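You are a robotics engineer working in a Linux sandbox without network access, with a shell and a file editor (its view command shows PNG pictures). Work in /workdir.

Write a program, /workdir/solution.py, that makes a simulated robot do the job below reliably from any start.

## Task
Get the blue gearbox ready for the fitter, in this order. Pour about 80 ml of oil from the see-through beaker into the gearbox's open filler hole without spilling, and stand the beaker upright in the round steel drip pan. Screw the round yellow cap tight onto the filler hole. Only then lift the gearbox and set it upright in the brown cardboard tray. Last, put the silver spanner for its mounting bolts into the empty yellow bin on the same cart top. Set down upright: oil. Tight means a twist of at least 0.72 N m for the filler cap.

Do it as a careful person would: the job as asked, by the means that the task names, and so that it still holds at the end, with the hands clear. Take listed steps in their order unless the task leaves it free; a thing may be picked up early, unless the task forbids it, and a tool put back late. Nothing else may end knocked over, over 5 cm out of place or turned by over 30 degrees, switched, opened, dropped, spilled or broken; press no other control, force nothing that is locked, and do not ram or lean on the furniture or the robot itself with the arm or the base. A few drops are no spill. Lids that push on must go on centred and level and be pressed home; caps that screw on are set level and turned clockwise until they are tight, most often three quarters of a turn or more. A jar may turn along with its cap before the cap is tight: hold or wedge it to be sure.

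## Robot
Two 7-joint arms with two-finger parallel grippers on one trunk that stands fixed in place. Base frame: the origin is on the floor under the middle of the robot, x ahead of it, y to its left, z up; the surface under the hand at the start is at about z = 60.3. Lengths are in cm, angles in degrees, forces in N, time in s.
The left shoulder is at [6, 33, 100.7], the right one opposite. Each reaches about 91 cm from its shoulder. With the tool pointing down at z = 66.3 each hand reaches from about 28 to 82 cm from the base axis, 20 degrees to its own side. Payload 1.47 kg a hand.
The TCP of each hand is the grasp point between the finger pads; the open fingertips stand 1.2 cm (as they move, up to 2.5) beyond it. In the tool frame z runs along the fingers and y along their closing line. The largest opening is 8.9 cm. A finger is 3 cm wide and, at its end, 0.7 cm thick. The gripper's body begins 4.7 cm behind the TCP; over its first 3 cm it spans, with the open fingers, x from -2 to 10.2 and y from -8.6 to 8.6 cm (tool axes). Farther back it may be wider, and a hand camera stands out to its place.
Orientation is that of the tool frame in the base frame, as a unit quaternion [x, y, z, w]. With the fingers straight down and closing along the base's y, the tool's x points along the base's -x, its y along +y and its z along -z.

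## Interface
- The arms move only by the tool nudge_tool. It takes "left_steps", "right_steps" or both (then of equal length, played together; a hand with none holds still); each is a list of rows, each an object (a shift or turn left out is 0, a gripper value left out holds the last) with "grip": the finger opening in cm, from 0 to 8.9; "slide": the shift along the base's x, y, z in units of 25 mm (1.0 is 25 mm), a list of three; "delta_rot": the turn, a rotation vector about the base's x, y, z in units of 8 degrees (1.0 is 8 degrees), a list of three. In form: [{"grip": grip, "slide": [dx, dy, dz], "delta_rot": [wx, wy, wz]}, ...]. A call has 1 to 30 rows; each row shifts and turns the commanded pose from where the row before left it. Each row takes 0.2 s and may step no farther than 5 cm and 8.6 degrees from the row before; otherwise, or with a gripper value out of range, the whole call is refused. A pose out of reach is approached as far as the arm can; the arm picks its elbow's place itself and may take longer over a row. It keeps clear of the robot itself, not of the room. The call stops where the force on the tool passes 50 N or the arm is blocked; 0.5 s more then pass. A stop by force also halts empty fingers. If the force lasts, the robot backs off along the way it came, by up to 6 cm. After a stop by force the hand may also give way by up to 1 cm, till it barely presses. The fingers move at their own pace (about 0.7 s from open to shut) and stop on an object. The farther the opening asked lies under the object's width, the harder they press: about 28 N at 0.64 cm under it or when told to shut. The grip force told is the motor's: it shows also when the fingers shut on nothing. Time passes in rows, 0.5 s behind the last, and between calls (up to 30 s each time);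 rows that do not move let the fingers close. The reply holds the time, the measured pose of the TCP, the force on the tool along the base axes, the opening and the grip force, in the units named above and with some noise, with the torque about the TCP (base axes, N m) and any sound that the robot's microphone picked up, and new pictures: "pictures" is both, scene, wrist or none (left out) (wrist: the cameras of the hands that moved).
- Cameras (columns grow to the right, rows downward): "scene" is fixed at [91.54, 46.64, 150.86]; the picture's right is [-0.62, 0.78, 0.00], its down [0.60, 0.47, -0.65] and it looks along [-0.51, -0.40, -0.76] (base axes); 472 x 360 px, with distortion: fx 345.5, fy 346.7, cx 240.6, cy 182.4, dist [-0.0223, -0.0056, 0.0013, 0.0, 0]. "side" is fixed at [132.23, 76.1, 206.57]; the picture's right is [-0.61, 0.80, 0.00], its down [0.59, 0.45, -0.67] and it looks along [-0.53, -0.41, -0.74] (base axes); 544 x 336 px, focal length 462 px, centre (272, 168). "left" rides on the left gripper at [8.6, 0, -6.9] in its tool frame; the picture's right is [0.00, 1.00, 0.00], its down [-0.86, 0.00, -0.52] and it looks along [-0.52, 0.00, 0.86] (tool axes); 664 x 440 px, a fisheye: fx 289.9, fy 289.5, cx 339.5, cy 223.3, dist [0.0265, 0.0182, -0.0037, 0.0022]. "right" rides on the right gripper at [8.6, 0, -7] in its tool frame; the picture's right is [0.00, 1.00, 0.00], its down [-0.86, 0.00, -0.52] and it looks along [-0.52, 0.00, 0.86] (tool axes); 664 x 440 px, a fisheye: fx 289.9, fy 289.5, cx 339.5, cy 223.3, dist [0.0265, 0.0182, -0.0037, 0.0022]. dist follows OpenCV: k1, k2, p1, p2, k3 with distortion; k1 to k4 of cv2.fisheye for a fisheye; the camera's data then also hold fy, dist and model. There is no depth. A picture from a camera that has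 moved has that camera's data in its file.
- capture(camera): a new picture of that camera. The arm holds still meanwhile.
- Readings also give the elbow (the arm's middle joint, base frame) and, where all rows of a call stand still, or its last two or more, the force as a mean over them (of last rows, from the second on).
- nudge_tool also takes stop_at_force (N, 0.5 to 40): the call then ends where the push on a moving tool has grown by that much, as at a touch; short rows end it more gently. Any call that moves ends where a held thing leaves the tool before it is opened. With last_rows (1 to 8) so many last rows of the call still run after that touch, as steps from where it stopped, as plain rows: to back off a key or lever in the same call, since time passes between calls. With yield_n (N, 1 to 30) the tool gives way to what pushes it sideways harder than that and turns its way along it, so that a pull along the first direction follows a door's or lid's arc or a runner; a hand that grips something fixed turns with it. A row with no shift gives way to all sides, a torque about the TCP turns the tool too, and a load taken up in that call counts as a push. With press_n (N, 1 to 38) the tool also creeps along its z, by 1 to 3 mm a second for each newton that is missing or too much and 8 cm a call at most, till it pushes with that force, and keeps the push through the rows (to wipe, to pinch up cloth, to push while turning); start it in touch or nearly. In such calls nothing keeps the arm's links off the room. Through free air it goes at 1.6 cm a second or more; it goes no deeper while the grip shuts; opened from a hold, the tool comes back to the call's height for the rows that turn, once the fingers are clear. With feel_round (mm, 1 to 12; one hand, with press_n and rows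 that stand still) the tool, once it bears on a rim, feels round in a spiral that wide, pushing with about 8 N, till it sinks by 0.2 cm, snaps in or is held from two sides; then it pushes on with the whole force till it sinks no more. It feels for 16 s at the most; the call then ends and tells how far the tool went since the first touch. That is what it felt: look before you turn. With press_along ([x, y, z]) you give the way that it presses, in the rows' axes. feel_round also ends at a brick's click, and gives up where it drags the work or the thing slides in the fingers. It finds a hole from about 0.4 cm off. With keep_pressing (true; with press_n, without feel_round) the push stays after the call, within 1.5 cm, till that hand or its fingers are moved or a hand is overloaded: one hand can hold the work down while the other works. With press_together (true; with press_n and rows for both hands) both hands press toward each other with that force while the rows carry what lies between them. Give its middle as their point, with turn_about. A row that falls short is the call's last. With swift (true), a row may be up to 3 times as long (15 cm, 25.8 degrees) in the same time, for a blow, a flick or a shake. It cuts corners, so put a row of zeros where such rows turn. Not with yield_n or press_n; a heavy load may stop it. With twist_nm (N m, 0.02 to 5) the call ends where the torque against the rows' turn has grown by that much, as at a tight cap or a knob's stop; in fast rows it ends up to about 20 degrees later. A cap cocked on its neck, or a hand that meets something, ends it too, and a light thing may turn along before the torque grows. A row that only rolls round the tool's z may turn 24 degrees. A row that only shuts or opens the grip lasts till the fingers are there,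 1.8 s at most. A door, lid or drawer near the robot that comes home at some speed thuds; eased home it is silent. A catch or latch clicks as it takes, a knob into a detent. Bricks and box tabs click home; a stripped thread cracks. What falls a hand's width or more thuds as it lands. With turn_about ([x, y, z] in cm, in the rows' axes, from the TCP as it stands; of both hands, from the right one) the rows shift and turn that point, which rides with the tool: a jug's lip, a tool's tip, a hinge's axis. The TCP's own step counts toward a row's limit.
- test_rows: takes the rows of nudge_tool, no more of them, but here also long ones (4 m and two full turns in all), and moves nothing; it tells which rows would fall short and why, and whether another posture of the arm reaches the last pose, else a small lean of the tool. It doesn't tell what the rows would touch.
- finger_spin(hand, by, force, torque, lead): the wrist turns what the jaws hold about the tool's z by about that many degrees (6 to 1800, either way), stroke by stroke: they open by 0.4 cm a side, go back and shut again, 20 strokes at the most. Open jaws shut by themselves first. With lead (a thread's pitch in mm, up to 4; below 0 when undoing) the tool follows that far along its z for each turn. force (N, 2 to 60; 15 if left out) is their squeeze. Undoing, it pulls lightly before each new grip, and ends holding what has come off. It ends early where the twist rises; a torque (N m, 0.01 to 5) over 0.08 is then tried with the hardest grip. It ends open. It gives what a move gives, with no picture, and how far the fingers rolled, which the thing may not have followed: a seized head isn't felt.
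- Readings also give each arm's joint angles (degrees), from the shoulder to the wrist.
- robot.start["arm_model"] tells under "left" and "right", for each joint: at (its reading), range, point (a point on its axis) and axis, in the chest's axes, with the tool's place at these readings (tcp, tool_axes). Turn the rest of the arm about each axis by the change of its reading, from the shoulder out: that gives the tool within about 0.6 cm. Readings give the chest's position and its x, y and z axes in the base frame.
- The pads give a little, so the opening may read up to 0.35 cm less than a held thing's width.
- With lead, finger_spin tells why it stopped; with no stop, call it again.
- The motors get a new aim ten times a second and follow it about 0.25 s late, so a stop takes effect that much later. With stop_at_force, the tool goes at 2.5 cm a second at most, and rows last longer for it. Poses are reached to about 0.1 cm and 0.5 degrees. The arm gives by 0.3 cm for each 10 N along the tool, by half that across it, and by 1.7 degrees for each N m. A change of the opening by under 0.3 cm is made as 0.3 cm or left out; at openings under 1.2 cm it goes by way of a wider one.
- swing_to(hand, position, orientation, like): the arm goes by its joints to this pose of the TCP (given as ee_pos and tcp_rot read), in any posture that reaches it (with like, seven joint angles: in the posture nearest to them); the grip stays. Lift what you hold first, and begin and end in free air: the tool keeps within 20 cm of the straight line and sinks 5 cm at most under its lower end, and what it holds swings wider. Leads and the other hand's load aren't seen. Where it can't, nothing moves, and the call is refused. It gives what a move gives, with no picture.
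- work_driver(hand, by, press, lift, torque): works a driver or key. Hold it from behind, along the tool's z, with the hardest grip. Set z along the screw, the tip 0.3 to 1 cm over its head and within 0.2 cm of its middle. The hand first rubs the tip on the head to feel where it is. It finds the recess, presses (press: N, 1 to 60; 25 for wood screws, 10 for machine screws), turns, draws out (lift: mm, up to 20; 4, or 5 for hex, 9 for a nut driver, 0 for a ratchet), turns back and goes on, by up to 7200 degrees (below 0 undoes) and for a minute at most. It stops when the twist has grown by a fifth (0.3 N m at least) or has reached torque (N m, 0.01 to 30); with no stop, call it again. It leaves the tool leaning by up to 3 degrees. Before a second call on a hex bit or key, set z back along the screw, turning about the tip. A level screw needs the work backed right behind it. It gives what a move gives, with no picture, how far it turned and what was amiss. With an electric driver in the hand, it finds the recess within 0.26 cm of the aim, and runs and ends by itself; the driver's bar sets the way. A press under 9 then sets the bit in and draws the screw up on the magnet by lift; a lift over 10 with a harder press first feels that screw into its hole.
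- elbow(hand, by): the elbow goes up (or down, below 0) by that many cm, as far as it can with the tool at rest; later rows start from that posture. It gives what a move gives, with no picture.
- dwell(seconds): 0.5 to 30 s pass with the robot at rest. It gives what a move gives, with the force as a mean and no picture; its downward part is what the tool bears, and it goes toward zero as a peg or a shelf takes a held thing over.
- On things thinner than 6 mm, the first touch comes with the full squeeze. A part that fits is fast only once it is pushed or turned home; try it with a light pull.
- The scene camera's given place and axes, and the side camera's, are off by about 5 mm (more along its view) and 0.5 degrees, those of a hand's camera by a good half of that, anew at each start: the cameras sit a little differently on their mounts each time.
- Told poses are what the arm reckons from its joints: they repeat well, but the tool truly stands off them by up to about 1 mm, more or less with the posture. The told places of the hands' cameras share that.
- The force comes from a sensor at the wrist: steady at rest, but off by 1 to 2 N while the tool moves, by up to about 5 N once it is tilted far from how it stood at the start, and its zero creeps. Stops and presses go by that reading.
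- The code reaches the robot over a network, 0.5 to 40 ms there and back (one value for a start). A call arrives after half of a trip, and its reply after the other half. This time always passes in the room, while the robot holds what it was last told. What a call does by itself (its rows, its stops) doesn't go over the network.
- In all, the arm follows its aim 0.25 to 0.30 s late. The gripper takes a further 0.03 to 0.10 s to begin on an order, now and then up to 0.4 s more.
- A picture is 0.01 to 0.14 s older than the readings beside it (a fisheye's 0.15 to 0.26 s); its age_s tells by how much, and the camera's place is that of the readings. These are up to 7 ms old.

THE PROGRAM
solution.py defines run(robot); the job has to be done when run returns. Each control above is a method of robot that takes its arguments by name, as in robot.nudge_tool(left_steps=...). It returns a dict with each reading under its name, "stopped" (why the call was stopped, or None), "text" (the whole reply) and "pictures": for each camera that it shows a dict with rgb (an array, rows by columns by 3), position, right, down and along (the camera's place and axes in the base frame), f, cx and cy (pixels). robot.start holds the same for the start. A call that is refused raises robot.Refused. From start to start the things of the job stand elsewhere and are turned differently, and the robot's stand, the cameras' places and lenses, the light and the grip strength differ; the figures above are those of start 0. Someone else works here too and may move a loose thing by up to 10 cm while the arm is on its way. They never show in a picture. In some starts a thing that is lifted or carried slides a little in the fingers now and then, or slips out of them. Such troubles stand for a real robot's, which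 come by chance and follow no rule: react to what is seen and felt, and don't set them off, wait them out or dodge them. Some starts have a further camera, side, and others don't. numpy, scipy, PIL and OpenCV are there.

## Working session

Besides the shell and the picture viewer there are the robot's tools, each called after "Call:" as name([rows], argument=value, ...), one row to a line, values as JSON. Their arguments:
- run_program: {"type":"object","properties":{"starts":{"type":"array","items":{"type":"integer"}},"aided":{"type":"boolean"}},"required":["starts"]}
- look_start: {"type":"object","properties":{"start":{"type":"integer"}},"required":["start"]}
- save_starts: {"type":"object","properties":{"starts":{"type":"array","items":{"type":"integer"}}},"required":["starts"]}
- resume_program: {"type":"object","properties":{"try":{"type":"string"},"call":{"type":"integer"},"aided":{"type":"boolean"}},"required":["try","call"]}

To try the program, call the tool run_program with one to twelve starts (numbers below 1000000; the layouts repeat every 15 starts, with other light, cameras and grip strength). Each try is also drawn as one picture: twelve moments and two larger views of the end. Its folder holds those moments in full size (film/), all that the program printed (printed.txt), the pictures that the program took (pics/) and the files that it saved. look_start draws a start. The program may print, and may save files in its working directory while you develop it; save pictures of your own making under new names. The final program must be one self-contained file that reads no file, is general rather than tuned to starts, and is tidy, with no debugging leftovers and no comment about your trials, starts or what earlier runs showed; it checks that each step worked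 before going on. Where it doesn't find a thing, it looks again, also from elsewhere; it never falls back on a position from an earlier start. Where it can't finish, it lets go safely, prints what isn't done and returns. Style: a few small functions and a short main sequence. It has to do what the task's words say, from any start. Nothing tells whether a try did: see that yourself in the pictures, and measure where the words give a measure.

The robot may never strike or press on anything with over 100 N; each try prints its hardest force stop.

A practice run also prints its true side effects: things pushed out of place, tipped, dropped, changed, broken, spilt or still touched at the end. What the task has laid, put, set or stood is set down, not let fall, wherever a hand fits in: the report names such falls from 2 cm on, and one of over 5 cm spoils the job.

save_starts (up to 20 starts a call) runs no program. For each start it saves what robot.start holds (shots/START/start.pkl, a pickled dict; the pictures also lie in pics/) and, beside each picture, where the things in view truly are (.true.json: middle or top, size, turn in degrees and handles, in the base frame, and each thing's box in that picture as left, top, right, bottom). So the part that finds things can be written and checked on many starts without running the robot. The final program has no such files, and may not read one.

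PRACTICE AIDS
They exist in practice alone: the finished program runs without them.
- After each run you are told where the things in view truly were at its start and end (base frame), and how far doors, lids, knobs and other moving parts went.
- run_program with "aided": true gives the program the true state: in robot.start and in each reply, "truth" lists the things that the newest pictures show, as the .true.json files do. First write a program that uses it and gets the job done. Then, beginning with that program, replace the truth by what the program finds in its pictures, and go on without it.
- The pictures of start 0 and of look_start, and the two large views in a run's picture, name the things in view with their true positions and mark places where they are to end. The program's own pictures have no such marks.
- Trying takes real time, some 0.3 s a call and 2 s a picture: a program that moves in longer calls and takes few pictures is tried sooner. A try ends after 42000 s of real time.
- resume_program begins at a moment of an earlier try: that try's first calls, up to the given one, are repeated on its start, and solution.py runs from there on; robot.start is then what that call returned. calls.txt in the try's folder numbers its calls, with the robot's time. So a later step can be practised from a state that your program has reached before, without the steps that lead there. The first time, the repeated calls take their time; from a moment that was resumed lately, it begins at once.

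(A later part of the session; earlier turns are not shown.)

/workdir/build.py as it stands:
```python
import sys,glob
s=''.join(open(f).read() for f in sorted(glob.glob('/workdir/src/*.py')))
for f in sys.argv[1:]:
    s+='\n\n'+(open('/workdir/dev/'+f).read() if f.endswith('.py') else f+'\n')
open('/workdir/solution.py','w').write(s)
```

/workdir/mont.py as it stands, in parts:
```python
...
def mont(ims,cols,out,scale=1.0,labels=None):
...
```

Call:
run_program(starts=[67,73,66], aided=true)

```text
start 67: the program ran to its end; ended at 401 s after 203 calls; force stops 0; side effects: none; picture: runs/042_start67/film.png
truly, at the start (base frame, cm): oil beaker middle [80.2, 19.1, 66.3], turned 3.0 degrees; worm gearbox middle [33.7, -7.0, 66.2], turned -170.0 degrees; wash beaker top [31.5, 40.3, 60.7], turned -137.0 degrees; kit tray top [77.2, -11.6, 60.7], turned 103.0 degrees; spanner middle [39.4, 14.3, 60.7], turned 17.0 degrees; parts bin middle [68.4, 34.8, 66.8], turned -92.0 degrees; filler cap middle [58.7, -18.0, 61.1], turned -90.0 degrees
truly, at the end (base frame, cm): oil beaker middle [31.4, 40.5, 66.7], turned -126.0 degrees; worm gearbox middle [33.7, -7.0, 66.2], turned -170.0 degrees; wash beaker top [31.5, 40.3, 60.7], turned -137.0 degrees; kit tray top [77.2, -11.6, 60.7], turned 103.0 degrees; spanner middle [39.4, 14.3, 60.7], turned 17.0 degrees; parts bin middle [68.4, 34.8, 66.8], turned -92.0 degrees; cleaning pan middle [31.5, 40.3, 63.3], turned -137.0 degrees
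truly, parts that move: tool cart first drawer slides from 0 (shut) to 460 (open) mm: 0 at the start, 0 to 0 on the way, 0 at the end; tool cart second drawer slides from 0 (shut) to 460 (open) mm: 0 at the start, 0 to 0 on the way, 0 at the end
Could not pour the oil and stand the beaker in the pan: forced
Poured 76 ml of oil.
Could not pour the oil and stand the beaker in the pan: forced
Poured 76 ml of oil.
The job is done.
real 1511 calls 203 pics 52

start 73: the program ran to its end; ended at 439 s after 221 calls; force stops 0; side effects: none; picture: runs/042_start73/film.png
truly, at the start (base frame, cm): oil beaker middle [53.9, 14.4, 66.3], turned 3.0 degrees; worm gearbox middle [35.4, -7.2, 66.2], turned -112.0 degrees; wash beaker top [32.0, 20.8, 60.7], turned -166.0 degrees; kit tray top [76.7, 6.5, 60.7], turned 0.0 degrees; spanner middle [46.1, 37.0, 60.7], turned 144.0 degrees; parts bin middle [70.4, 34.7, 66.8], turned -90.0 degrees; cleaning pan middle [32.0, 20.8, 63.3], turned -166.0 degrees; filler cap middle [55.0, -16.3, 61.1], turned -90.0 degrees
truly, at the end (base frame, cm): oil beaker middle [32.0, 20.9, 66.7], turned -90.0 degrees; worm gearbox middle [35.4, -7.2, 66.2], turned -112.0 degrees; wash beaker top [32.0, 20.8, 60.7], turned -166.0 degrees; kit tray top [76.7, 6.5, 60.7], turned 0.0 degrees; spanner middle [46.1, 37.0, 60.7], turned 144.0 degrees; parts bin middle [70.4, 34.7, 66.8], turned -90.0 degrees
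truly, parts that move: tool cart first drawer slides from 0 (shut) to 460 (open) mm: 0 at the start, 0 to 0 on the way, 0 at the end; tool cart second drawer slides from 0 (shut) to 460 (open) mm: 0 at the start, 0 to 0 on the way, 0 at the end
Could not pour the oil and stand the beaker in the pan: forced
Poured 80 ml of oil.
Could not pour the oil and stand the beaker in the pan: forced
Poured 82 ml of oil.
The job is done.
real 2125 calls 221 pics 56

start 66: the program ran to its end; ended at 382 s after 201 calls; force stops 0; side effects: none; picture: runs/042_start66/film.png
truly, at the start (base frame, cm): oil beaker middle [61.6, 8.0, 66.3], turned 84.0 degrees; worm gearbox middle [45.8, -8.9, 66.2], turned 165.0 degrees; wash beaker top [35.4, 14.0, 60.7], turned 90.0 degrees; kit tray top [81.1, 1.2, 60.7], turned 179.0 degrees; spanner middle [52.5, 13.6, 60.7], turned 95.0 degrees; parts bin middle [80.0, 30.3, 66.8], turned -174.0 degrees; cleaning pan middle [35.4, 14.0, 63.3], turned 90.0 degrees
truly, at the end (base frame, cm): oil beaker middle [35.6, 13.8, 66.7], turned -17.0 degrees; worm gearbox middle [45.8, -8.9, 66.2], turned 165.0 degrees; wash beaker top [35.4, 14.0, 60.7], turned 90.0 degrees; kit tray top [81.1, 1.2, 60.7], turned 179.0 degrees; spanner middle [52.5, 13.6, 60.7], turned 95.0 degrees; parts bin middle [80.0, 30.3, 66.8], turned -174.0 degrees
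truly, parts that move: tool cart first drawer slides from 0 (shut) to 460 (open) mm: 0 at the start, 0 to 0 on the way, 0 at the end; tool cart second drawer slides from 0 (shut) to 460 (open) mm: 0 at the start, 0 to 0 on the way, 0 at the end
Could not pour the oil and stand the beaker in the pan: forced
Poured 78 ml of oil.
Could not pour the oil and stand the beaker in the pan: forced
Poured 78 ml of oil.
The job is done.
real 1358 calls 201 pics 52
```

```bash
cd /workdir; for s in 67 73 66; do echo == $s; grep -E "MEASURE|>>>|TRUTH|NOTE|find_rim" runs/042_start$s/log.txt | cut -c1-200; done
```

```text
== 67
  FIT pour_oil/find_rim/find_rim/fit_outline (array([ 2.31, -0.06, -1.72]), array([0.77], dtype=float32))
  FIT pour_oil/pour_dose/bring_beaker/find_rim/find_rim/fit_outline (array([ 2.36,  0.02, -1.69]), array([0.72], dtype=float32))
>>> Could not pour the oil and stand the beaker in the pan: forced
   NOTE stopped in row 10 (left hand): the force on the tool changed by as much as was asked; the commanded pose now lies on the row's line, as far along as the tool got | stopped in row 10 (left hand
  FIT pour_oil/find_rim/find_rim/fit_outline (array([ 2.29,  0.07, -1.7 ]), array([0.72], dtype=float32))
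  FIT pour_oil/pour_dose/bring_beaker/find_rim/find_rim/fit_outline (array([ 2.31,  0.04, -1.71]), array([0.67], dtype=float32))
  FIT pour_oil/pour_dose/measure/measure/find_rim/find_rim/fit_outline (array([ 2.07,  0.04, -1.56]), array([0.74], dtype=float32))
  FIT pour_oil/pour_dose/measure/measure/find_rim/find_rim/fit_outline (array([ 2.11,  0.04, -1.51]), array([0.74], dtype=float32))
   MEASURE 159.2 rim [ 0.42 -0.04  2.56] pitch 3.3 true 3
  FIT pour_oil/pour_dose/pour/find_rim/find_rim/fit_outline (array([ 2.1 ,  0.05, -1.55]), array([0.68], dtype=float32))
  FIT pour_oil/pour_dose/measure/measure/find_rim/find_rim/fit_outline (array([ 2.18,  0.04, -1.46]), array([0.72], dtype=float32))
  FIT pour_oil/pour_dose/measure/measure/find_rim/find_rim/fit_outline (array([ 2.16,  0.05, -1.5 ]), array([0.73], dtype=float32))
   MEASURE 82.7 rim [ 0.46 -0.05  2.59] pitch 1.0 true 3
>>> Poured 76 ml of oil.
  FIT pour_oil/stand_beaker/bring_beaker/find_rim/find_rim/fit_outline (array([ 2.16, -0.01, -1.53]), array([0.75], dtype=float32))
>>> Could not pour the oil and stand the beaker in the pan: forced
   NOTE stopped in row 5 (left hand): the force on the tool changed by as much as was asked; the commanded pose now lies on the row's line, as far along as the tool got | stopped in row 5 (left hand):
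  FIT pour_oil/find_rim/find_rim/fit_outline (array([ 2.37,  0.04, -1.61]), array([0.78], dtype=float32))
  FIT pour_oil/pour_dose/bring_beaker/find_rim/find_rim/fit_outline (array([ 2.41,  0.04, -1.52]), array([0.79], dtype=float32))
  FIT pour_oil/pour_dose/measure/measure/find_rim/find_rim/fit_outline (array([ 2.55,  0.05, -1.37]), array([0.87], dtype=float32))
  FIT pour_oil/pour_dose/measure/measure/find_rim/find_rim/fit_outline (array([ 2.56,  0.05, -1.35]), array([0.84], dtype=float32))
   MEASURE 83.0 rim [ 0.86 -0.05  2.77] pitch 1.2 true 1
>>> Poured 76 ml of oil.
  FIT pour_oil/stand_beaker/bring_beaker/find_rim/find_rim/fit_outline (array([ 2.66,  0.04, -1.19]), array([0.9], dtype=float32))
  FIT pour_oil/stand_beaker/measure/measure/find_rim/find_rim/fit_outline (array([ 2.19,  0.06, -0.84]), array([0.96], dtype=float32))
  FIT pour_oil/stand_beaker/measure/measure/find_rim/find_rim/fit_outline (array([ 2.21,  0.06, -0.82]), array([0.96], dtype=float32))
   MEASURE 82.7 rim [ 0.98 -0.06  2.15] pitch 2.9 true 3
   NOTE stopped in row 9 (left hand): the force on the tool changed by as much as was asked; the commanded pose now lies on the row's line, as far along as the tool got | stopped in row 9 (left hand):
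>>> The job is done.
>>> real 1511 calls 203 pics 52
== 73
  FIT pour_oil/find_rim/find_rim/fit_outline (array([ 2.41, -0.03, -1.57]), array([0.8], dtype=float32))
  FIT pour_oil/pour_dose/bring_beaker/find_rim/find_rim/fit_outline (array([ 2.68, -0.07, -1.52]), array([0.57], dtype=float32))
>>> Could not pour the oil and stand the beaker in the pan: forced
   NOTE stopped in row 9 (left hand): the force on the tool changed by as much as was asked; the commanded pose now lies on the row's line, as far along as the tool got | stopped in row 9 (left hand):
  FIT pour_oil/find_rim/find_rim/fit_outline (array([ 2.31,  0.02, -1.69]), array([0.75], dtype=float32))
  FIT pour_oil/pour_dose/bring_beaker/find_rim/find_rim/fit_outline (array([ 2.36,  0.03, -1.68]), array([0.76], dtype=float32))
  FIT pour_oil/pour_dose/measure/measure/find_rim/find_rim/fit_outline (array([ 2.34,  0.04, -1.66]), array([0.8], dtype=float32))
  FIT pour_oil/pour_dose/measure/measure/find_rim/find_rim/fit_outline (array([ 2.34,  0.05, -1.65]), array([0.8], dtype=float32))
   MEASURE 152.4 rim [ 0.49 -0.05  2.82] pitch 0.4 true 0
  FIT pour_oil/pour_dose/pour/find_rim/find_rim/fit_outline (array([ 2.34,  0.05, -1.66]), array([0.57], dtype=float32))
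  FIT pour_oil/pour_dose/measure/measure/find_rim/find_rim/fit_outline (array([ 2.38,  0.04, -1.55]), array([0.76], dtype=float32))
  FIT pour_oil/pour_dose/measure/measure/find_rim/find_rim/fit_outline (array([ 2.35,  0.04, -1.59]), array([0.79], dtype=float32))
   MEASURE 87.4 rim [ 0.54 -0.04  2.79] pitch -1.7 true 2
  FIT pour_oil/pour_dose/pour/find_rim/find_rim/fit_outline (array([ 2.38,  0.1 , -1.71]), array([0.53], dtype=float32))
  FIT pour_oil/pour_dose/measure/measure/find_rim/find_rim/fit_outline (array([ 2.33,  0.05, -1.6 ]), array([0.8], dtype=float32))
  FIT pour_oil/pour_dose/measure/measure/find_rim/find_rim/fit_outline (array([ 2.31,  0.04, -1.63]), array([0.78], dtype=float32))
   MEASURE 84.6 rim [ 0.48 -0.04  2.79] pitch -3.5 true 2
  FIT pour_oil/pour_dose/pour/find_rim/find_rim/fit_outline (array([ 2.37,  0.1 , -1.7 ]), array([0.49], dtype=float32))
  FIT pour_oil/pour_dose/measure/measure/find_rim/find_rim/fit_outline (array([ 2.32,  0.06, -1.63]), array([0.74], dtype=float32))
  FIT pour_oil/pour_dose/measure/measure/find_rim/find_rim/fit_outline (array([ 2.32,  0.06, -1.63]), array([0.76], dtype=float32))
   MEASURE 72.4 rim [ 0.49 -0.06  2.79] pitch -3.6 true 1
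>>> Poured 80 ml of oil.
  FIT pour_oil/stand_beaker/bring_beaker/find_rim/find_rim/fit_outline (array([ 2.32,  0.02, -1.61]), array([0.82], dtype=float32))
>>> Could not pour the oil and stand the beaker in the pan: forced
   NOTE stopped in row 9 (left hand): the force on the tool changed by as much as was asked; the commanded pose now lies on the row's line, as far along as the tool got | stopped in row 9 (left hand):
  FIT pour_oil/find_rim/find_rim/fit_outline (array([ 2.28,  0.01, -1.69]), array([0.74], dtype=float32))
  FIT pour_oil/pour_dose/bring_beaker/find_rim/find_rim/fit_outline (array([ 2.3 ,  0.05, -1.67]), array([0.72], dtype=float32))
  FIT pour_oil/pour_dose/measure/measure/find_rim/find_rim/fit_outline (array([ 2.28,  0.03, -1.67]), array([0.8], dtype=float32))
  FIT pour_oil/pour_dose/measure/measure/find_rim/find_rim/fit_outline (array([ 2.28,  0.03, -1.67]), array([0.8], dtype=float32))
   MEASURE 70.1 rim [ 0.43 -0.03  2.79] pitch 0.2 true 1
>>> Poured 82 ml of oil.
  FIT pour_oil/stand_beaker/bring_beaker/find_rim/find_rim/fit_outline (array([ 2.28,  0.05, -1.64]), array([0.8], dtype=float32))
  FIT pour_oil/stand_beaker/measure/measure/find_rim/find_rim/fit_outline (array([ 2.32,  0.05, -1.64]), array([0.82], dtype=float32))
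  FIT pour_oil/stand_beaker/measure/measure/find_rim/find_rim/fit_outline (array([ 2.32,  0.05, -1.64]), array([0.84], dtype=float32))
   MEASURE 71.3 rim [ 0.48 -0.05  2.8 ] pitch 0.0 true 1
   NOTE stopped in row 9 (left hand): the force on the tool changed by as much as was asked; the commanded pose now lies on the row's line, as far along as the tool got | stopped in row 9 (left hand):
>>> The job is done.
>>> real 2125 calls 221 pics 56
== 66
  FIT pour_oil/find_rim/find_rim/fit_outline (array([ 2.34,  0.04, -1.66]), array([0.77], dtype=float32))
  FIT pour_oil/pour_dose/bring_beaker/find_rim/find_rim/fit_outline (array([ 2.33,  0.01, -1.66]), array([0.77], dtype=float32))
>>> Could not pour the oil and stand the beaker in the pan: forced
   NOTE stopped in row 9 (left hand): the force on the tool changed by as much as was asked; the commanded pose now lies on the row's line, as far along as the tool got | stopped in row 9 (left hand):
  FIT pour_oil/find_rim/find_rim/fit_outline (array([ 2.37,  0.02, -1.61]), array([0.83], dtype=float32))
  FIT pour_oil/pour_dose/bring_beaker/find_rim/find_rim/fit_outline (array([ 2.35,  0.01, -1.62]), array([0.8], dtype=float32))
  FIT pour_oil/pour_dose/measure/measure/find_rim/find_rim/fit_outline (array([ 2.38,  0.01, -1.6 ]), array([0.84], dtype=float32))
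  FIT pour_oil/pour_dose/measure/measure/find_rim/find_rim/fit_outline (array([ 2.38,  0.01, -1.59]), array([0.84], dtype=float32))
   MEASURE 168.0 rim [ 0.56 -0.01  2.81] pitch 0.4 true 0
  FIT pour_oil/pour_dose/pour/find_rim/find_rim/fit_outline (array([ 2.46, -0.04, -1.86]), array([0.59], dtype=float32))
  FIT pour_oil/pour_dose/measure/measure/find_rim/find_rim/fit_outline (array([ 2.38, -0.03, -1.59]), array([0.82], dtype=float32))
  FIT pour_oil/pour_dose/measure/measure/find_rim/find_rim/fit_outline (array([ 2.36, -0.03, -1.63]), array([0.82], dtype=float32))
   MEASURE 89.9 rim [0.52 0.03 2.82] pitch -1.4 true 2
>>> Poured 78 ml of oil.
  FIT pour_oil/stand_beaker/bring_beaker/find_rim/find_rim/fit_outline (array([ 2.35,  0.01, -1.64]), array([0.82], dtype=float32))
>>> Could not pour the oil and stand the beaker in the pan: forced
   NOTE stopped in row 10 (left hand): the force on the tool changed by as much as was asked; the commanded pose now lies on the row's line, as far along as the tool got | stopped in row 10 (left hand
  FIT pour_oil/find_rim/find_rim/fit_outline (array([ 2.34,  0.06, -1.54]), array([0.82], dtype=float32))
  FIT pour_oil/pour_dose/bring_beaker/find_rim/find_rim/fit_outline (array([ 1.97,  0.01, -2.02]), array([0.67], dtype=float32))
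  FIT pour_oil/pour_dose/measure/measure/find_rim/find_rim/fit_outline (array([ 2.  , -0.  , -2.01]), array([0.63], dtype=float32))
  FIT pour_oil/pour_dose/measure/measure/find_rim/find_rim/fit_outline (array([ 1.99, -0.  , -2.03]), array([0.66], dtype=float32))
   MEASURE 90.1 rim [-0.03  0.    2.85] pitch -1.2 true 2
>>> Poured 78 ml of oil.
  FIT pour_oil/stand_beaker/bring_beaker/find_rim/find_rim/fit_outline (array([ 1.99, -0.02, -2.05]), array([0.69], dtype=float32))
  FIT pour_oil/stand_beaker/measure/measure/find_rim/find_rim/fit_outline (array([ 2.  ,  0.01, -2.05]), array([0.74], dtype=float32))
  FIT pour_oil/stand_beaker/measure/measure/find_rim/find_rim/fit_outline (array([ 2.  ,  0.01, -2.05]), array([0.74], dtype=float32))
   MEASURE 91.7 rim [-0.04 -0.01  2.86] pitch -1.2 true 1
   NOTE stopped in row 9 (left hand): the force on the tool changed by as much as was asked; the commanded pose now lies on the row's line, as far along as the tool got | stopped in row 9 (left hand):
>>> The job is done.
>>> real 1358 calls 201 pics 52
```

View /workdir/runs/042_start73/film.png

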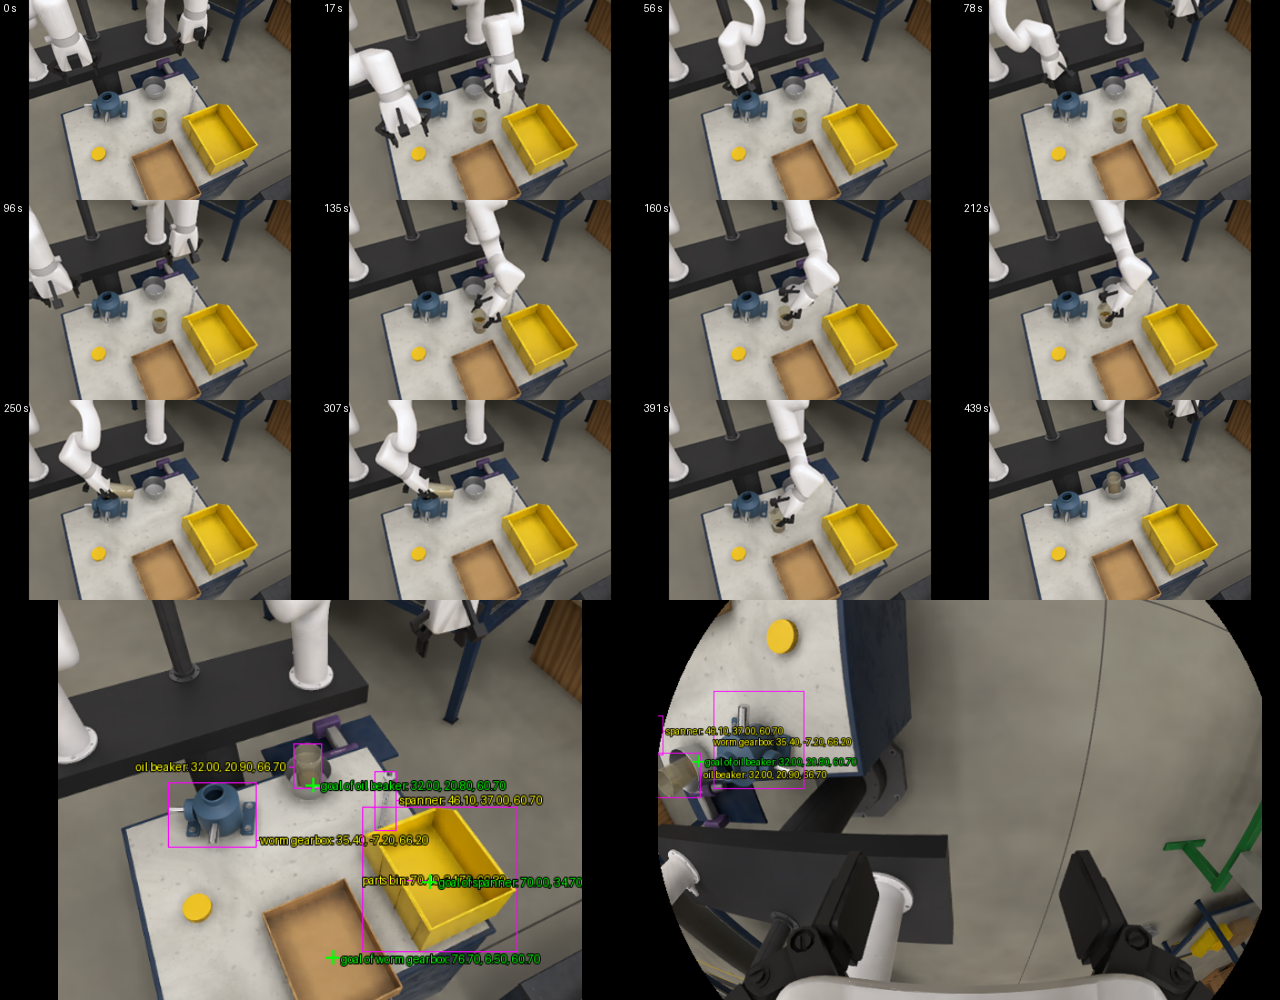

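```bash
cd /workdir; python3 build.py; cp solution.py dev/solution_043.py; rm -rf dev/src_043; cp -r src dev/src_043; awk 'length>120' solution.py; wc -l solution.py
```

```text
1420 solution.py
```

Call:
run_program(starts=[84,85,86,87,88,89,90,91,92,93,94,95])

```text
start 84: the program ran to its end; ended at 663 s after 372 calls; force stops 0; side effects: none; picture: runs/043_start84/film.png
truly, at the start (base frame, cm): oil beaker middle [47.5, 14.3, 66.3], turned -7.0 degrees; worm gearbox middle [44.4, -6.7, 66.2], turned -177.0 degrees; wash beaker top [30.9, 19.0, 60.7], turned -90.0 degrees; kit tray top [67.3, -14.9, 60.7], turned -87.0 degrees; spanner middle [46.1, 30.0, 60.7], turned 76.0 degrees; parts bin middle [73.1, 24.1, 66.8], turned -44.0 degrees; cleaning pan middle [30.9, 19.0, 63.3], turned -90.0 degrees; filler cap middle [51.9, -23.0, 61.1], turned -90.0 degrees
truly, at the end (base frame, cm): oil beaker middle [30.6, 19.0, 66.7], turned -16.0 degrees; worm gearbox middle [67.2, -14.8, 66.6], turned 93.0 degrees; wash beaker top [30.9, 19.0, 60.7], turned -90.0 degrees; kit tray top [67.3, -14.9, 60.7], turned -87.0 degrees; spanner middle [72.9, 23.9, 61.1], turned 76.0 degrees; parts bin middle [73.1, 24.1, 66.8], turned -44.0 degrees
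truly, parts that move: tool cart first drawer slides from 0 (shut) to 460 (open) mm: 0 at the start, 0 to 0 on the way, 0 at the end; tool cart second drawer slides from 0 (shut) to 460 (open) mm: 0 at the start, 0 to 0 on the way, 0 at the end
Poured 77 ml of oil.
Tightened the cap with 0.94 N m.
The job is done.

start 85: the program ran to its end; ended at 705 s after 411 calls; force stops 0; side effects: none; picture: runs/043_start85/film.png
truly, at the start (base frame, cm): oil beaker middle [43.3, 17.2, 66.3], turned -90.0 degrees; worm gearbox middle [36.5, -7.5, 66.2], turned 56.0 degrees; wash beaker top [30.2, 26.3, 60.7], turned -1.0 degrees; kit tray top [74.1, -22.3, 60.7], turned -176.0 degrees; spanner middle [54.8, 25.8, 60.7], turned -114.0 degrees; parts bin middle [75.4, 17.3, 66.8], turned 168.0 degrees; filler cap middle [55.0, -24.7, 61.1], turned -90.0 degrees; kit tray middle [74.1, -22.3, 62.8], turned -176.0 degrees; cleaning pan middle [30.2, 26.3, 63.3], turned -1.0 degrees
truly, at the end (base frame, cm): oil beaker middle [30.3, 26.1, 66.7], turned -105.0 degrees; worm gearbox middle [73.3, -22.2, 66.6], turned 6.0 degrees; wash beaker top [30.2, 26.3, 60.7], turned -1.0 degrees; kit tray top [74.1, -22.3, 60.7], turned -176.0 degrees; spanner middle [79.6, 15.9, 61.1], turned -102.0 degrees; parts bin middle [75.4, 17.3, 66.8], turned 168.0 degrees
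truly, parts that move: tool cart first drawer slides from 0 (shut) to 460 (open) mm: 0 at the start, 0 to 0 on the way, 0 at the end; tool cart second drawer slides from 0 (shut) to 460 (open) mm: 0 at the start, 0 to 0 on the way, 0 at the end
Poured 79 ml of oil.
Tightened the cap with 0.94 N m.
The job is done.

start 86: the program ran to its end; ended at 644 s after 358 calls; force stops 0; side effects: none; picture: runs/043_start86/film.png
truly, at the start (base frame, cm): oil beaker middle [56.9, 35.4, 66.3], turned -167.0 degrees; worm gearbox middle [37.8, -13.0, 66.2], turned 2.0 degrees; wash beaker top [30.9, 21.2, 60.7], turned 56.0 degrees; kit tray top [72.5, -9.4, 60.7], turned -99.0 degrees; spanner middle [45.7, 21.0, 60.7], turned -104.0 degrees; parts bin middle [75.8, 28.6, 66.8], turned -8.0 degrees; filler cap middle [55.0, -16.6, 61.1], turned -90.0 degrees; cleaning pan middle [30.9, 21.2, 63.3], turned 56.0 degrees
truly, at the end (base frame, cm): oil beaker middle [30.7, 21.2, 66.7], turned 140.0 degrees; worm gearbox middle [72.4, -9.6, 66.6], turned -98.0 degrees; wash beaker top [30.9, 21.2, 60.7], turned 56.0 degrees; kit tray top [72.5, -9.4, 60.7], turned -99.0 degrees; spanner middle [77.8, 28.0, 61.1], turned -98.0 degrees; parts bin middle [75.8, 28.6, 66.8], turned -8.0 degrees
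truly, parts that move: tool cart first drawer slides from 0 (shut) to 460 (open) mm: 0 at the start, 0 to 0 on the way, 0 at the end; tool cart second drawer slides from 0 (shut) to 460 (open) mm: 0 at the start, 0 to 0 on the way, 0 at the end
Poured 78 ml of oil.
Tightened the cap with 0.90 N m.
The job is done.

start 87: the program ran to its end; ended at 728 s after 417 calls; force stops 0; side effects: none; picture: runs/043_start87/film.png
truly, at the start (base frame, cm): oil beaker middle [66.7, 3.5, 66.3], turned 9.0 degrees; worm gearbox middle [40.2, -24.4, 66.2], turned 179.0 degrees; wash beaker top [39.0, 16.8, 60.7], turned 12.0 degrees; kit tray top [82.0, -13.0, 60.7], turned -90.0 degrees; spanner middle [57.5, 22.4, 60.7], turned 76.0 degrees; parts bin middle [80.4, 23.0, 66.8], turned -90.0 degrees; filler cap middle [65.0, -28.0, 61.1], turned -90.0 degrees; cleaning pan middle [39.0, 16.8, 63.3], turned 12.0 degrees
truly, at the end (base frame, cm): oil beaker middle [38.8, 16.9, 66.7], turned -137.0 degrees; worm gearbox middle [81.7, -12.8, 66.6], turned -89.0 degrees; wash beaker top [39.0, 16.8, 60.7], turned 12.0 degrees; kit tray top [82.0, -13.0, 60.7], turned -90.0 degrees; spanner middle [77.8, 20.7, 61.1], turned 30.0 degrees; parts bin middle [80.4, 23.0, 66.8], turned -90.0 degrees
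truly, parts that move: tool cart first drawer slides from 0 (shut) to 460 (open) mm: 0 at the start, 0 to 0 on the way, 0 at the end; tool cart second drawer slides from 0 (shut) to 460 (open) mm: 0 at the start, 0 to 0 on the way, 0 at the end
Poured 76 ml of oil.
Tightened the cap with 0.95 N m.
The job is done.

start 88: the program ran to its end; ended at 628 s after 367 calls; force stops 0; side effects: none; picture: runs/043_start88/film.png
truly, at the start (base frame, cm): oil beaker middle [53.9, 14.4, 66.3], turned 3.0 degrees; worm gearbox middle [35.4, -7.2, 66.2], turned -112.0 degrees; wash beaker top [32.0, 20.8, 60.7], turned -166.0 degrees; kit tray top [76.7, 6.5, 60.7], turned 0.0 degrees; spanner middle [46.1, 37.0, 60.7], turned 144.0 degrees; parts bin middle [70.4, 34.7, 66.8], turned -90.0 degrees; filler cap middle [55.0, -16.3, 61.1], turned -90.0 degrees; cleaning pan middle [32.0, 20.8, 63.3], turned -166.0 degrees
truly, at the end (base frame, cm): oil beaker middle [32.0, 20.7, 66.7], turned -31.0 degrees; worm gearbox middle [76.1, 6.4, 66.6], turned 180.0 degrees; wash beaker top [32.0, 20.8, 60.7], turned -166.0 degrees; kit tray top [76.7, 6.5, 60.7], turned 0.0 degrees; spanner middle [70.2, 34.5, 61.1], turned 150.0 degrees; parts bin middle [70.4, 34.7, 66.8], turned -90.0 degrees
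truly, parts that move: tool cart first drawer slides from 0 (shut) to 460 (open) mm: 0 at the start, 0 to 0 on the way, 0 at the end; tool cart second drawer slides from 0 (shut) to 460 (open) mm: 0 at the start, 0 to 0 on the way, 0 at the end
Poured 76 ml of oil.
Tightened the cap with 0.92 N m.
The job is done.

start 89: the program ran to its end; ended at 707 s after 410 calls; force stops 0; side effects: none; picture: runs/043_start89/film.png
truly, at the start (base frame, cm): oil beaker middle [55.4, 6.4, 66.3], turned -81.0 degrees; worm gearbox middle [36.7, -12.7, 66.2], turned -127.0 degrees; wash beaker top [29.9, 16.3, 60.7], turned -2.0 degrees; kit tray top [76.5, 2.5, 60.7], turned 93.0 degrees; spanner middle [36.6, 40.1, 60.7], turned -13.0 degrees; parts bin middle [70.4, 37.4, 66.8], turned -90.0 degrees
truly, at the end (base frame, cm): oil beaker middle [29.9, 16.0, 66.7], turned -112.0 degrees; worm gearbox middle [76.4, 2.5, 66.6], turned -85.0 degrees; wash beaker top [29.9, 16.3, 60.7], turned -2.0 degrees; kit tray top [76.5, 2.5, 60.7], turned 93.0 degrees; spanner middle [70.7, 37.1, 61.1], turned -30.0 degrees; parts bin middle [70.4, 37.4, 66.8], turned -90.0 degrees
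truly, parts that move: tool cart first drawer slides from 0 (shut) to 460 (open) mm: 0 at the start, 0 to 0 on the way, 0 at the end; tool cart second drawer slides from 0 (shut) to 460 (open) mm: 0 at the start, 0 to 0 on the way, 0 at the end
Poured 77 ml of oil.
Tightened the cap with 0.95 N m.
The job is done.

start 90: the program ran to its end; ended at 721 s after 415 calls; force stops 0; side effects: none; picture: runs/043_start90/film.png
truly, at the start (base frame, cm): oil beaker middle [49.2, -0.6, 66.3], turned 167.0 degrees; worm gearbox middle [30.9, -9.0, 66.2], turned -124.0 degrees; wash beaker top [25.1, 26.7, 60.7], turned 8.0 degrees; kit tray top [66.8, 1.7, 60.7], turned 85.0 degrees; spanner middle [42.0, 22.0, 60.7], turned 90.0 degrees; parts bin middle [65.4, 30.6, 66.8], turned -90.0 degrees; filler cap middle [50.0, -20.4, 61.1], turned -90.0 degrees
truly, at the end (base frame, cm): oil beaker middle [25.0, 26.6, 66.7], turned 170.0 degrees; worm gearbox middle [66.8, 1.6, 66.6], turned -93.0 degrees; wash beaker top [25.1, 26.7, 60.7], turned 8.0 degrees; kit tray top [66.8, 1.7, 60.7], turned 85.0 degrees; spanner middle [66.0, 30.4, 61.1], turned 150.0 degrees; parts bin middle [65.4, 30.6, 66.8], turned -90.0 degrees
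truly, parts that move: tool cart first drawer slides from 0 (shut) to 460 (open) mm: 0 at the start, 0 to 0 on the way, 0 at the end; tool cart second drawer slides from 0 (shut) to 460 (open) mm: 0 at the start, 0 to 0 on the way, 0 at the end
Poured 81 ml of oil.
Tightened the cap with 0.91 N m.
The job is done.

start 91: the program ran to its end; ended at 627 s after 360 calls; force stops 0; side effects: none; picture: runs/043_start91/film.png
truly, at the start (base frame, cm): oil beaker middle [42.4, 8.6, 66.3], turned -176.0 degrees; worm gearbox middle [43.1, -7.4, 66.2], turned 175.0 degrees; wash beaker top [30.4, 19.0, 60.7], turned -90.0 degrees; kit tray top [72.9, -2.5, 60.7], turned 76.0 degrees; spanner middle [42.5, 29.0, 60.7], turned 97.0 degrees; parts bin middle [72.4, 31.7, 66.8], turned -163.0 degrees; filler cap middle [51.4, -23.0, 61.1], turned -90.0 degrees; cleaning pan middle [30.4, 19.0, 63.3], turned -90.0 degrees
truly, at the end (base frame, cm): oil beaker middle [30.2, 19.1, 66.7], turned 158.0 degrees; worm gearbox middle [72.6, -2.8, 66.6], turned -104.0 degrees; wash beaker top [30.4, 19.0, 60.7], turned -90.0 degrees; kit tray top [72.9, -2.5, 60.7], turned 76.0 degrees; spanner middle [72.5, 31.4, 61.1], turned 106.0 degrees; parts bin middle [72.4, 31.7, 66.8], turned -163.0 degrees
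truly, parts that move: tool cart first drawer slides from 0 (shut) to 460 (open) mm: 0 at the start, 0 to 0 on the way, 0 at the end; tool cart second drawer slides from 0 (shut) to 460 (open) mm: 0 at the start, 0 to 0 on the way, 0 at the end
Poured 80 ml of oil.
Tightened the cap with 0.95 N m.
The job is done.

start 92: the program ran to its end; ended at 673 s after 380 calls; force stops 0; side effects: none; picture: runs/043_start92/film.png
truly, at the start (base frame, cm): oil beaker middle [55.0, -3.4, 66.3], turned 110.0 degrees; worm gearbox middle [39.2, -13.6, 66.2], turned -82.0 degrees; wash beaker top [31.0, 27.6, 60.7], turned 129.0 degrees; kit tray top [76.0, -10.1, 60.7], turned 84.0 degrees; spanner middle [49.9, 19.3, 60.7], turned 60.0 degrees; parts bin middle [78.7, 22.4, 66.8], turned 1.0 degrees; filler cap middle [58.1, -28.0, 61.1], turned -90.0 degrees
truly, at the end (base frame, cm): oil beaker middle [31.0, 27.4, 66.7], turned 91.0 degrees; worm gearbox middle [75.8, -9.8, 66.6], turned -97.0 degrees; wash beaker top [31.0, 27.6, 60.7], turned 129.0 degrees; kit tray top [76.0, -10.1, 60.7], turned 84.0 degrees; spanner middle [82.9, 22.1, 61.1], turned 91.0 degrees; parts bin middle [78.7, 22.4, 66.8], turned 1.0 degrees; cleaning pan middle [31.0, 27.6, 63.3], turned 129.0 degrees
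truly, parts that move: tool cart first drawer slides from 0 (shut) to 460 (open) mm: 0 at the start, 0 to 0 on the way, 0 at the end; tool cart second drawer slides from 0 (shut) to 460 (open) mm: 0 at the start, 0 to 0 on the way, 0 at the end
Poured 76 ml of oil.
Tightened the cap with 0.93 N m.
The job is done.

start 93: the program ran to its end; ended at 664 s after 370 calls; force stops 0; side effects: none; picture: runs/043_start93/film.png
truly, at the start (base frame, cm): oil beaker middle [72.3, 22.2, 66.3], turned -15.0 degrees; worm gearbox middle [38.3, 5.4, 66.2], turned -1.0 degrees; wash beaker top [37.6, 26.9, 60.7], turned -88.0 degrees; kit tray top [64.6, 2.6, 60.7], turned 180.0 degrees; spanner middle [47.1, 36.5, 60.7], turned 1.0 degrees; parts bin middle [75.4, 37.9, 66.8], turned -90.0 degrees; filler cap middle [60.0, -13.1, 61.1], turned -90.0 degrees; kit tray middle [64.6, 2.6, 62.8], turned 180.0 degrees; cleaning pan middle [37.6, 26.9, 63.3], turned -88.0 degrees
truly, at the end (base frame, cm): oil beaker middle [37.2, 26.9, 66.7], turned -173.0 degrees; worm gearbox middle [63.6, 2.5, 66.6], turned -2.0 degrees; wash beaker top [37.6, 26.9, 60.7], turned -88.0 degrees; kit tray top [64.6, 2.6, 60.7], turned 180.0 degrees; spanner middle [75.2, 39.9, 61.1], turned -15.0 degrees; parts bin middle [75.4, 37.9, 66.8], turned -90.0 degrees; cleaning pan middle [37.6, 26.9, 63.3], turned -88.0 degrees
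truly, parts that move: tool cart first drawer slides from 0 (shut) to 460 (open) mm: 0 at the start, 0 to 0 on the way, 0 at the end; tool cart second drawer slides from 0 (shut) to 460 (open) mm: 0 at the start, 0 to 0 on the way, 0 at the end
Poured 79 ml of oil.
Tightened the cap with 0.91 N m.
The job is done.

start 94: the program ran to its end; ended at 636 s after 363 calls; force stops 0; side effects: none; picture: runs/043_start94/film.png
truly, at the start (base frame, cm): oil beaker middle [51.1, 5.7, 66.3], turned -124.0 degrees; worm gearbox middle [30.3, -4.4, 66.2], turned -18.0 degrees; wash beaker top [27.8, 34.6, 60.7], turned -106.0 degrees; kit tray top [73.1, -8.0, 60.7], turned -90.0 degrees; spanner middle [46.7, 25.8, 60.7], turned 94.0 degrees; parts bin middle [71.5, 28.0, 66.8], turned -90.0 degrees; filler cap middle [56.1, -23.0, 61.1], turned -90.0 degrees; cleaning pan middle [27.8, 34.6, 63.3], turned -106.0 degrees
truly, at the end (base frame, cm): oil beaker middle [27.8, 34.5, 66.7], turned -147.0 degrees; worm gearbox middle [73.1, -7.9, 66.6], turned -90.0 degrees; wash beaker top [27.8, 34.6, 60.7], turned -106.0 degrees; kit tray top [73.1, -8.0, 60.7], turned -90.0 degrees; spanner middle [71.8, 27.8, 61.1], turned 150.0 degrees; parts bin middle [71.5, 28.0, 66.8], turned -90.0 degrees; cleaning pan middle [27.8, 34.6, 63.3], turned -106.0 degrees
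truly, parts that move: tool cart first drawer slides from 0 (shut) to 460 (open) mm: 0 at the start, 0 to 0 on the way, 0 at the end; tool cart second drawer slides from 0 (shut) to 460 (open) mm: 0 at the start, 0 to 0 on the way, 0 at the end
Poured 78 ml of oil.
Tightened the cap with 0.97 N m.
The job is done.

start 95: the program ran to its end; ended at 710 s after 406 calls; force stops 0; side effects: none; picture: runs/043_start95/film.png
truly, at the start (base frame, cm): oil beaker middle [55.0, 16.7, 66.3], turned -90.0 degrees; worm gearbox middle [47.8, -1.1, 66.2], turned 80.0 degrees; wash beaker top [31.5, 31.6, 60.7], turned -71.0 degrees; kit tray top [76.1, 2.1, 60.7], turned 66.0 degrees; spanner middle [45.0, 24.8, 60.7], turned -102.0 degrees; parts bin middle [70.4, 32.7, 66.8], turned -90.0 degrees; cleaning pan middle [31.5, 31.6, 63.3], turned -71.0 degrees; filler cap middle [55.0, -18.3, 61.1], turned -90.0 degrees
truly, at the end (base frame, cm): oil beaker middle [31.4, 31.4, 66.7], turned 131.0 degrees; worm gearbox middle [76.1, 1.6, 66.6], turned 65.0 degrees; wash beaker top [31.5, 31.6, 60.7], turned -71.0 degrees; kit tray top [76.1, 2.1, 60.7], turned 66.0 degrees; spanner middle [71.0, 32.8, 61.1], turned 30.0 degrees; parts bin middle [70.4, 32.7, 66.8], turned -90.0 degrees; cleaning pan middle [31.5, 31.6, 63.3], turned -71.0 degrees
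truly, parts that move: tool cart first drawer slides from 0 (shut) to 460 (open) mm: 0 at the start, 0 to 0 on the way, 0 at the end; tool cart second drawer slides from 0 (shut) to 460 (open) mm: 0 at the start, 0 to 0 on the way, 0 at the end
Poured 80 ml of oil.
Tightened the cap with 0.90 N m.
The job is done.
```

```bash
cd /workdir; cmp solution.py dev/solution_043.py && echo same; ls runs/043_start84/ runs/043_start84/film; cat mont.py; for s in $(seq 84 95); do echo -n "$s: "; tr '\n' '|' < runs/043_start$s/printed.txt; echo; done
```

```text
same
runs/043_start84/:
calls.txt
film
film.png
pics
printed.txt
solution.py

runs/043_start84/film:
00_0s.png
01_40s.png
02_68s.png
03_95s.png
04_129s.png
05_164s.png
06_226s.png
07_283s.png
08_353s.png
09_438s.png
10_548s.png
11_663s.png
import cv2,numpy as np,sys
def mont(ims,cols,out,scale=1.0,labels=None):
    ims=[cv2.imread(i) if isinstance(i,str) else i for i in ims]
    ims=[cv2.resize(i,None,fx=scale,fy=scale,interpolation=cv2.INTER_CUBIC if scale>1 else cv2.INTER_AREA) for i in ims]
    h=max(i.shape[0] for i in ims); w=max(i.shape[1] for i in ims)
    rows=(len(ims)+cols-1)//cols
    M=np.zeros((rows*h,cols*w,3),np.uint8)
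    for k,i in enumerate(ims):
        if i.ndim==2: i=cv2.cvtColor(i,cv2.COLOR_GRAY2BGR)
        y,x=(k//cols)*h,(k%cols)*w
        M[y:y+i.shape[0],x:x+i.shape[1]]=i
        if labels: cv2.putText(M,str(labels[k]),(x+4,y+16),0,0.55,(0,255,0),2)
    cv2.imwrite(out,M)
if __name__=='__main__':
    mont(sys.argv[4:],int(sys.argv[2]),sys.argv[1],float(sys.argv[3]),[a.split('/')[-1][:-4] for a in sys.argv[4:]])
84: Poured 77 ml of oil.|Tightened the cap with 0.94 N m.|The job is done.|
85: Poured 79 ml of oil.|Tightened the cap with 0.94 N m.|The job is done.|
86: Poured 78 ml of oil.|Tightened the cap with 0.90 N m.|The job is done.|
87: Poured 76 ml of oil.|Tightened the cap with 0.95 N m.|The job is done.|
88: Poured 76 ml of oil.|Tightened the cap with 0.92 N m.|The job is done.|
89: Poured 77 ml of oil.|Tightened the cap with 0.95 N m.|The job is done.|
90: Poured 81 ml of oil.|Tightened the cap with 0.91 N m.|The job is done.|
91: Poured 80 ml of oil.|Tightened the cap with 0.95 N m.|The job is done.|
92: Poured 76 ml of oil.|Tightened the cap with 0.93 N m.|The job is done.|
93: Poured 79 ml of oil.|Tightened the cap with 0.91 N m.|The job is done.|
94: Poured 78 ml of oil.|Tightened the cap with 0.97 N m.|The job is done.|
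95: Poured 80 ml of oil.|Tightened the cap with 0.90 N m.|The job is done.|
```

```bash
cd /workdir; python3 - <<'EOF'
import glob
from mont import mont
for k,ss in enumerate((range(84,90),range(90,96))):
    f=[sorted(glob.glob(f'runs/043_start{s}/film/*.png'))[-1] for s in ss]
    mont(f,3,f'v/end{k}.png',1.1,list(ss))
EOF
```

```text
(no output)
```

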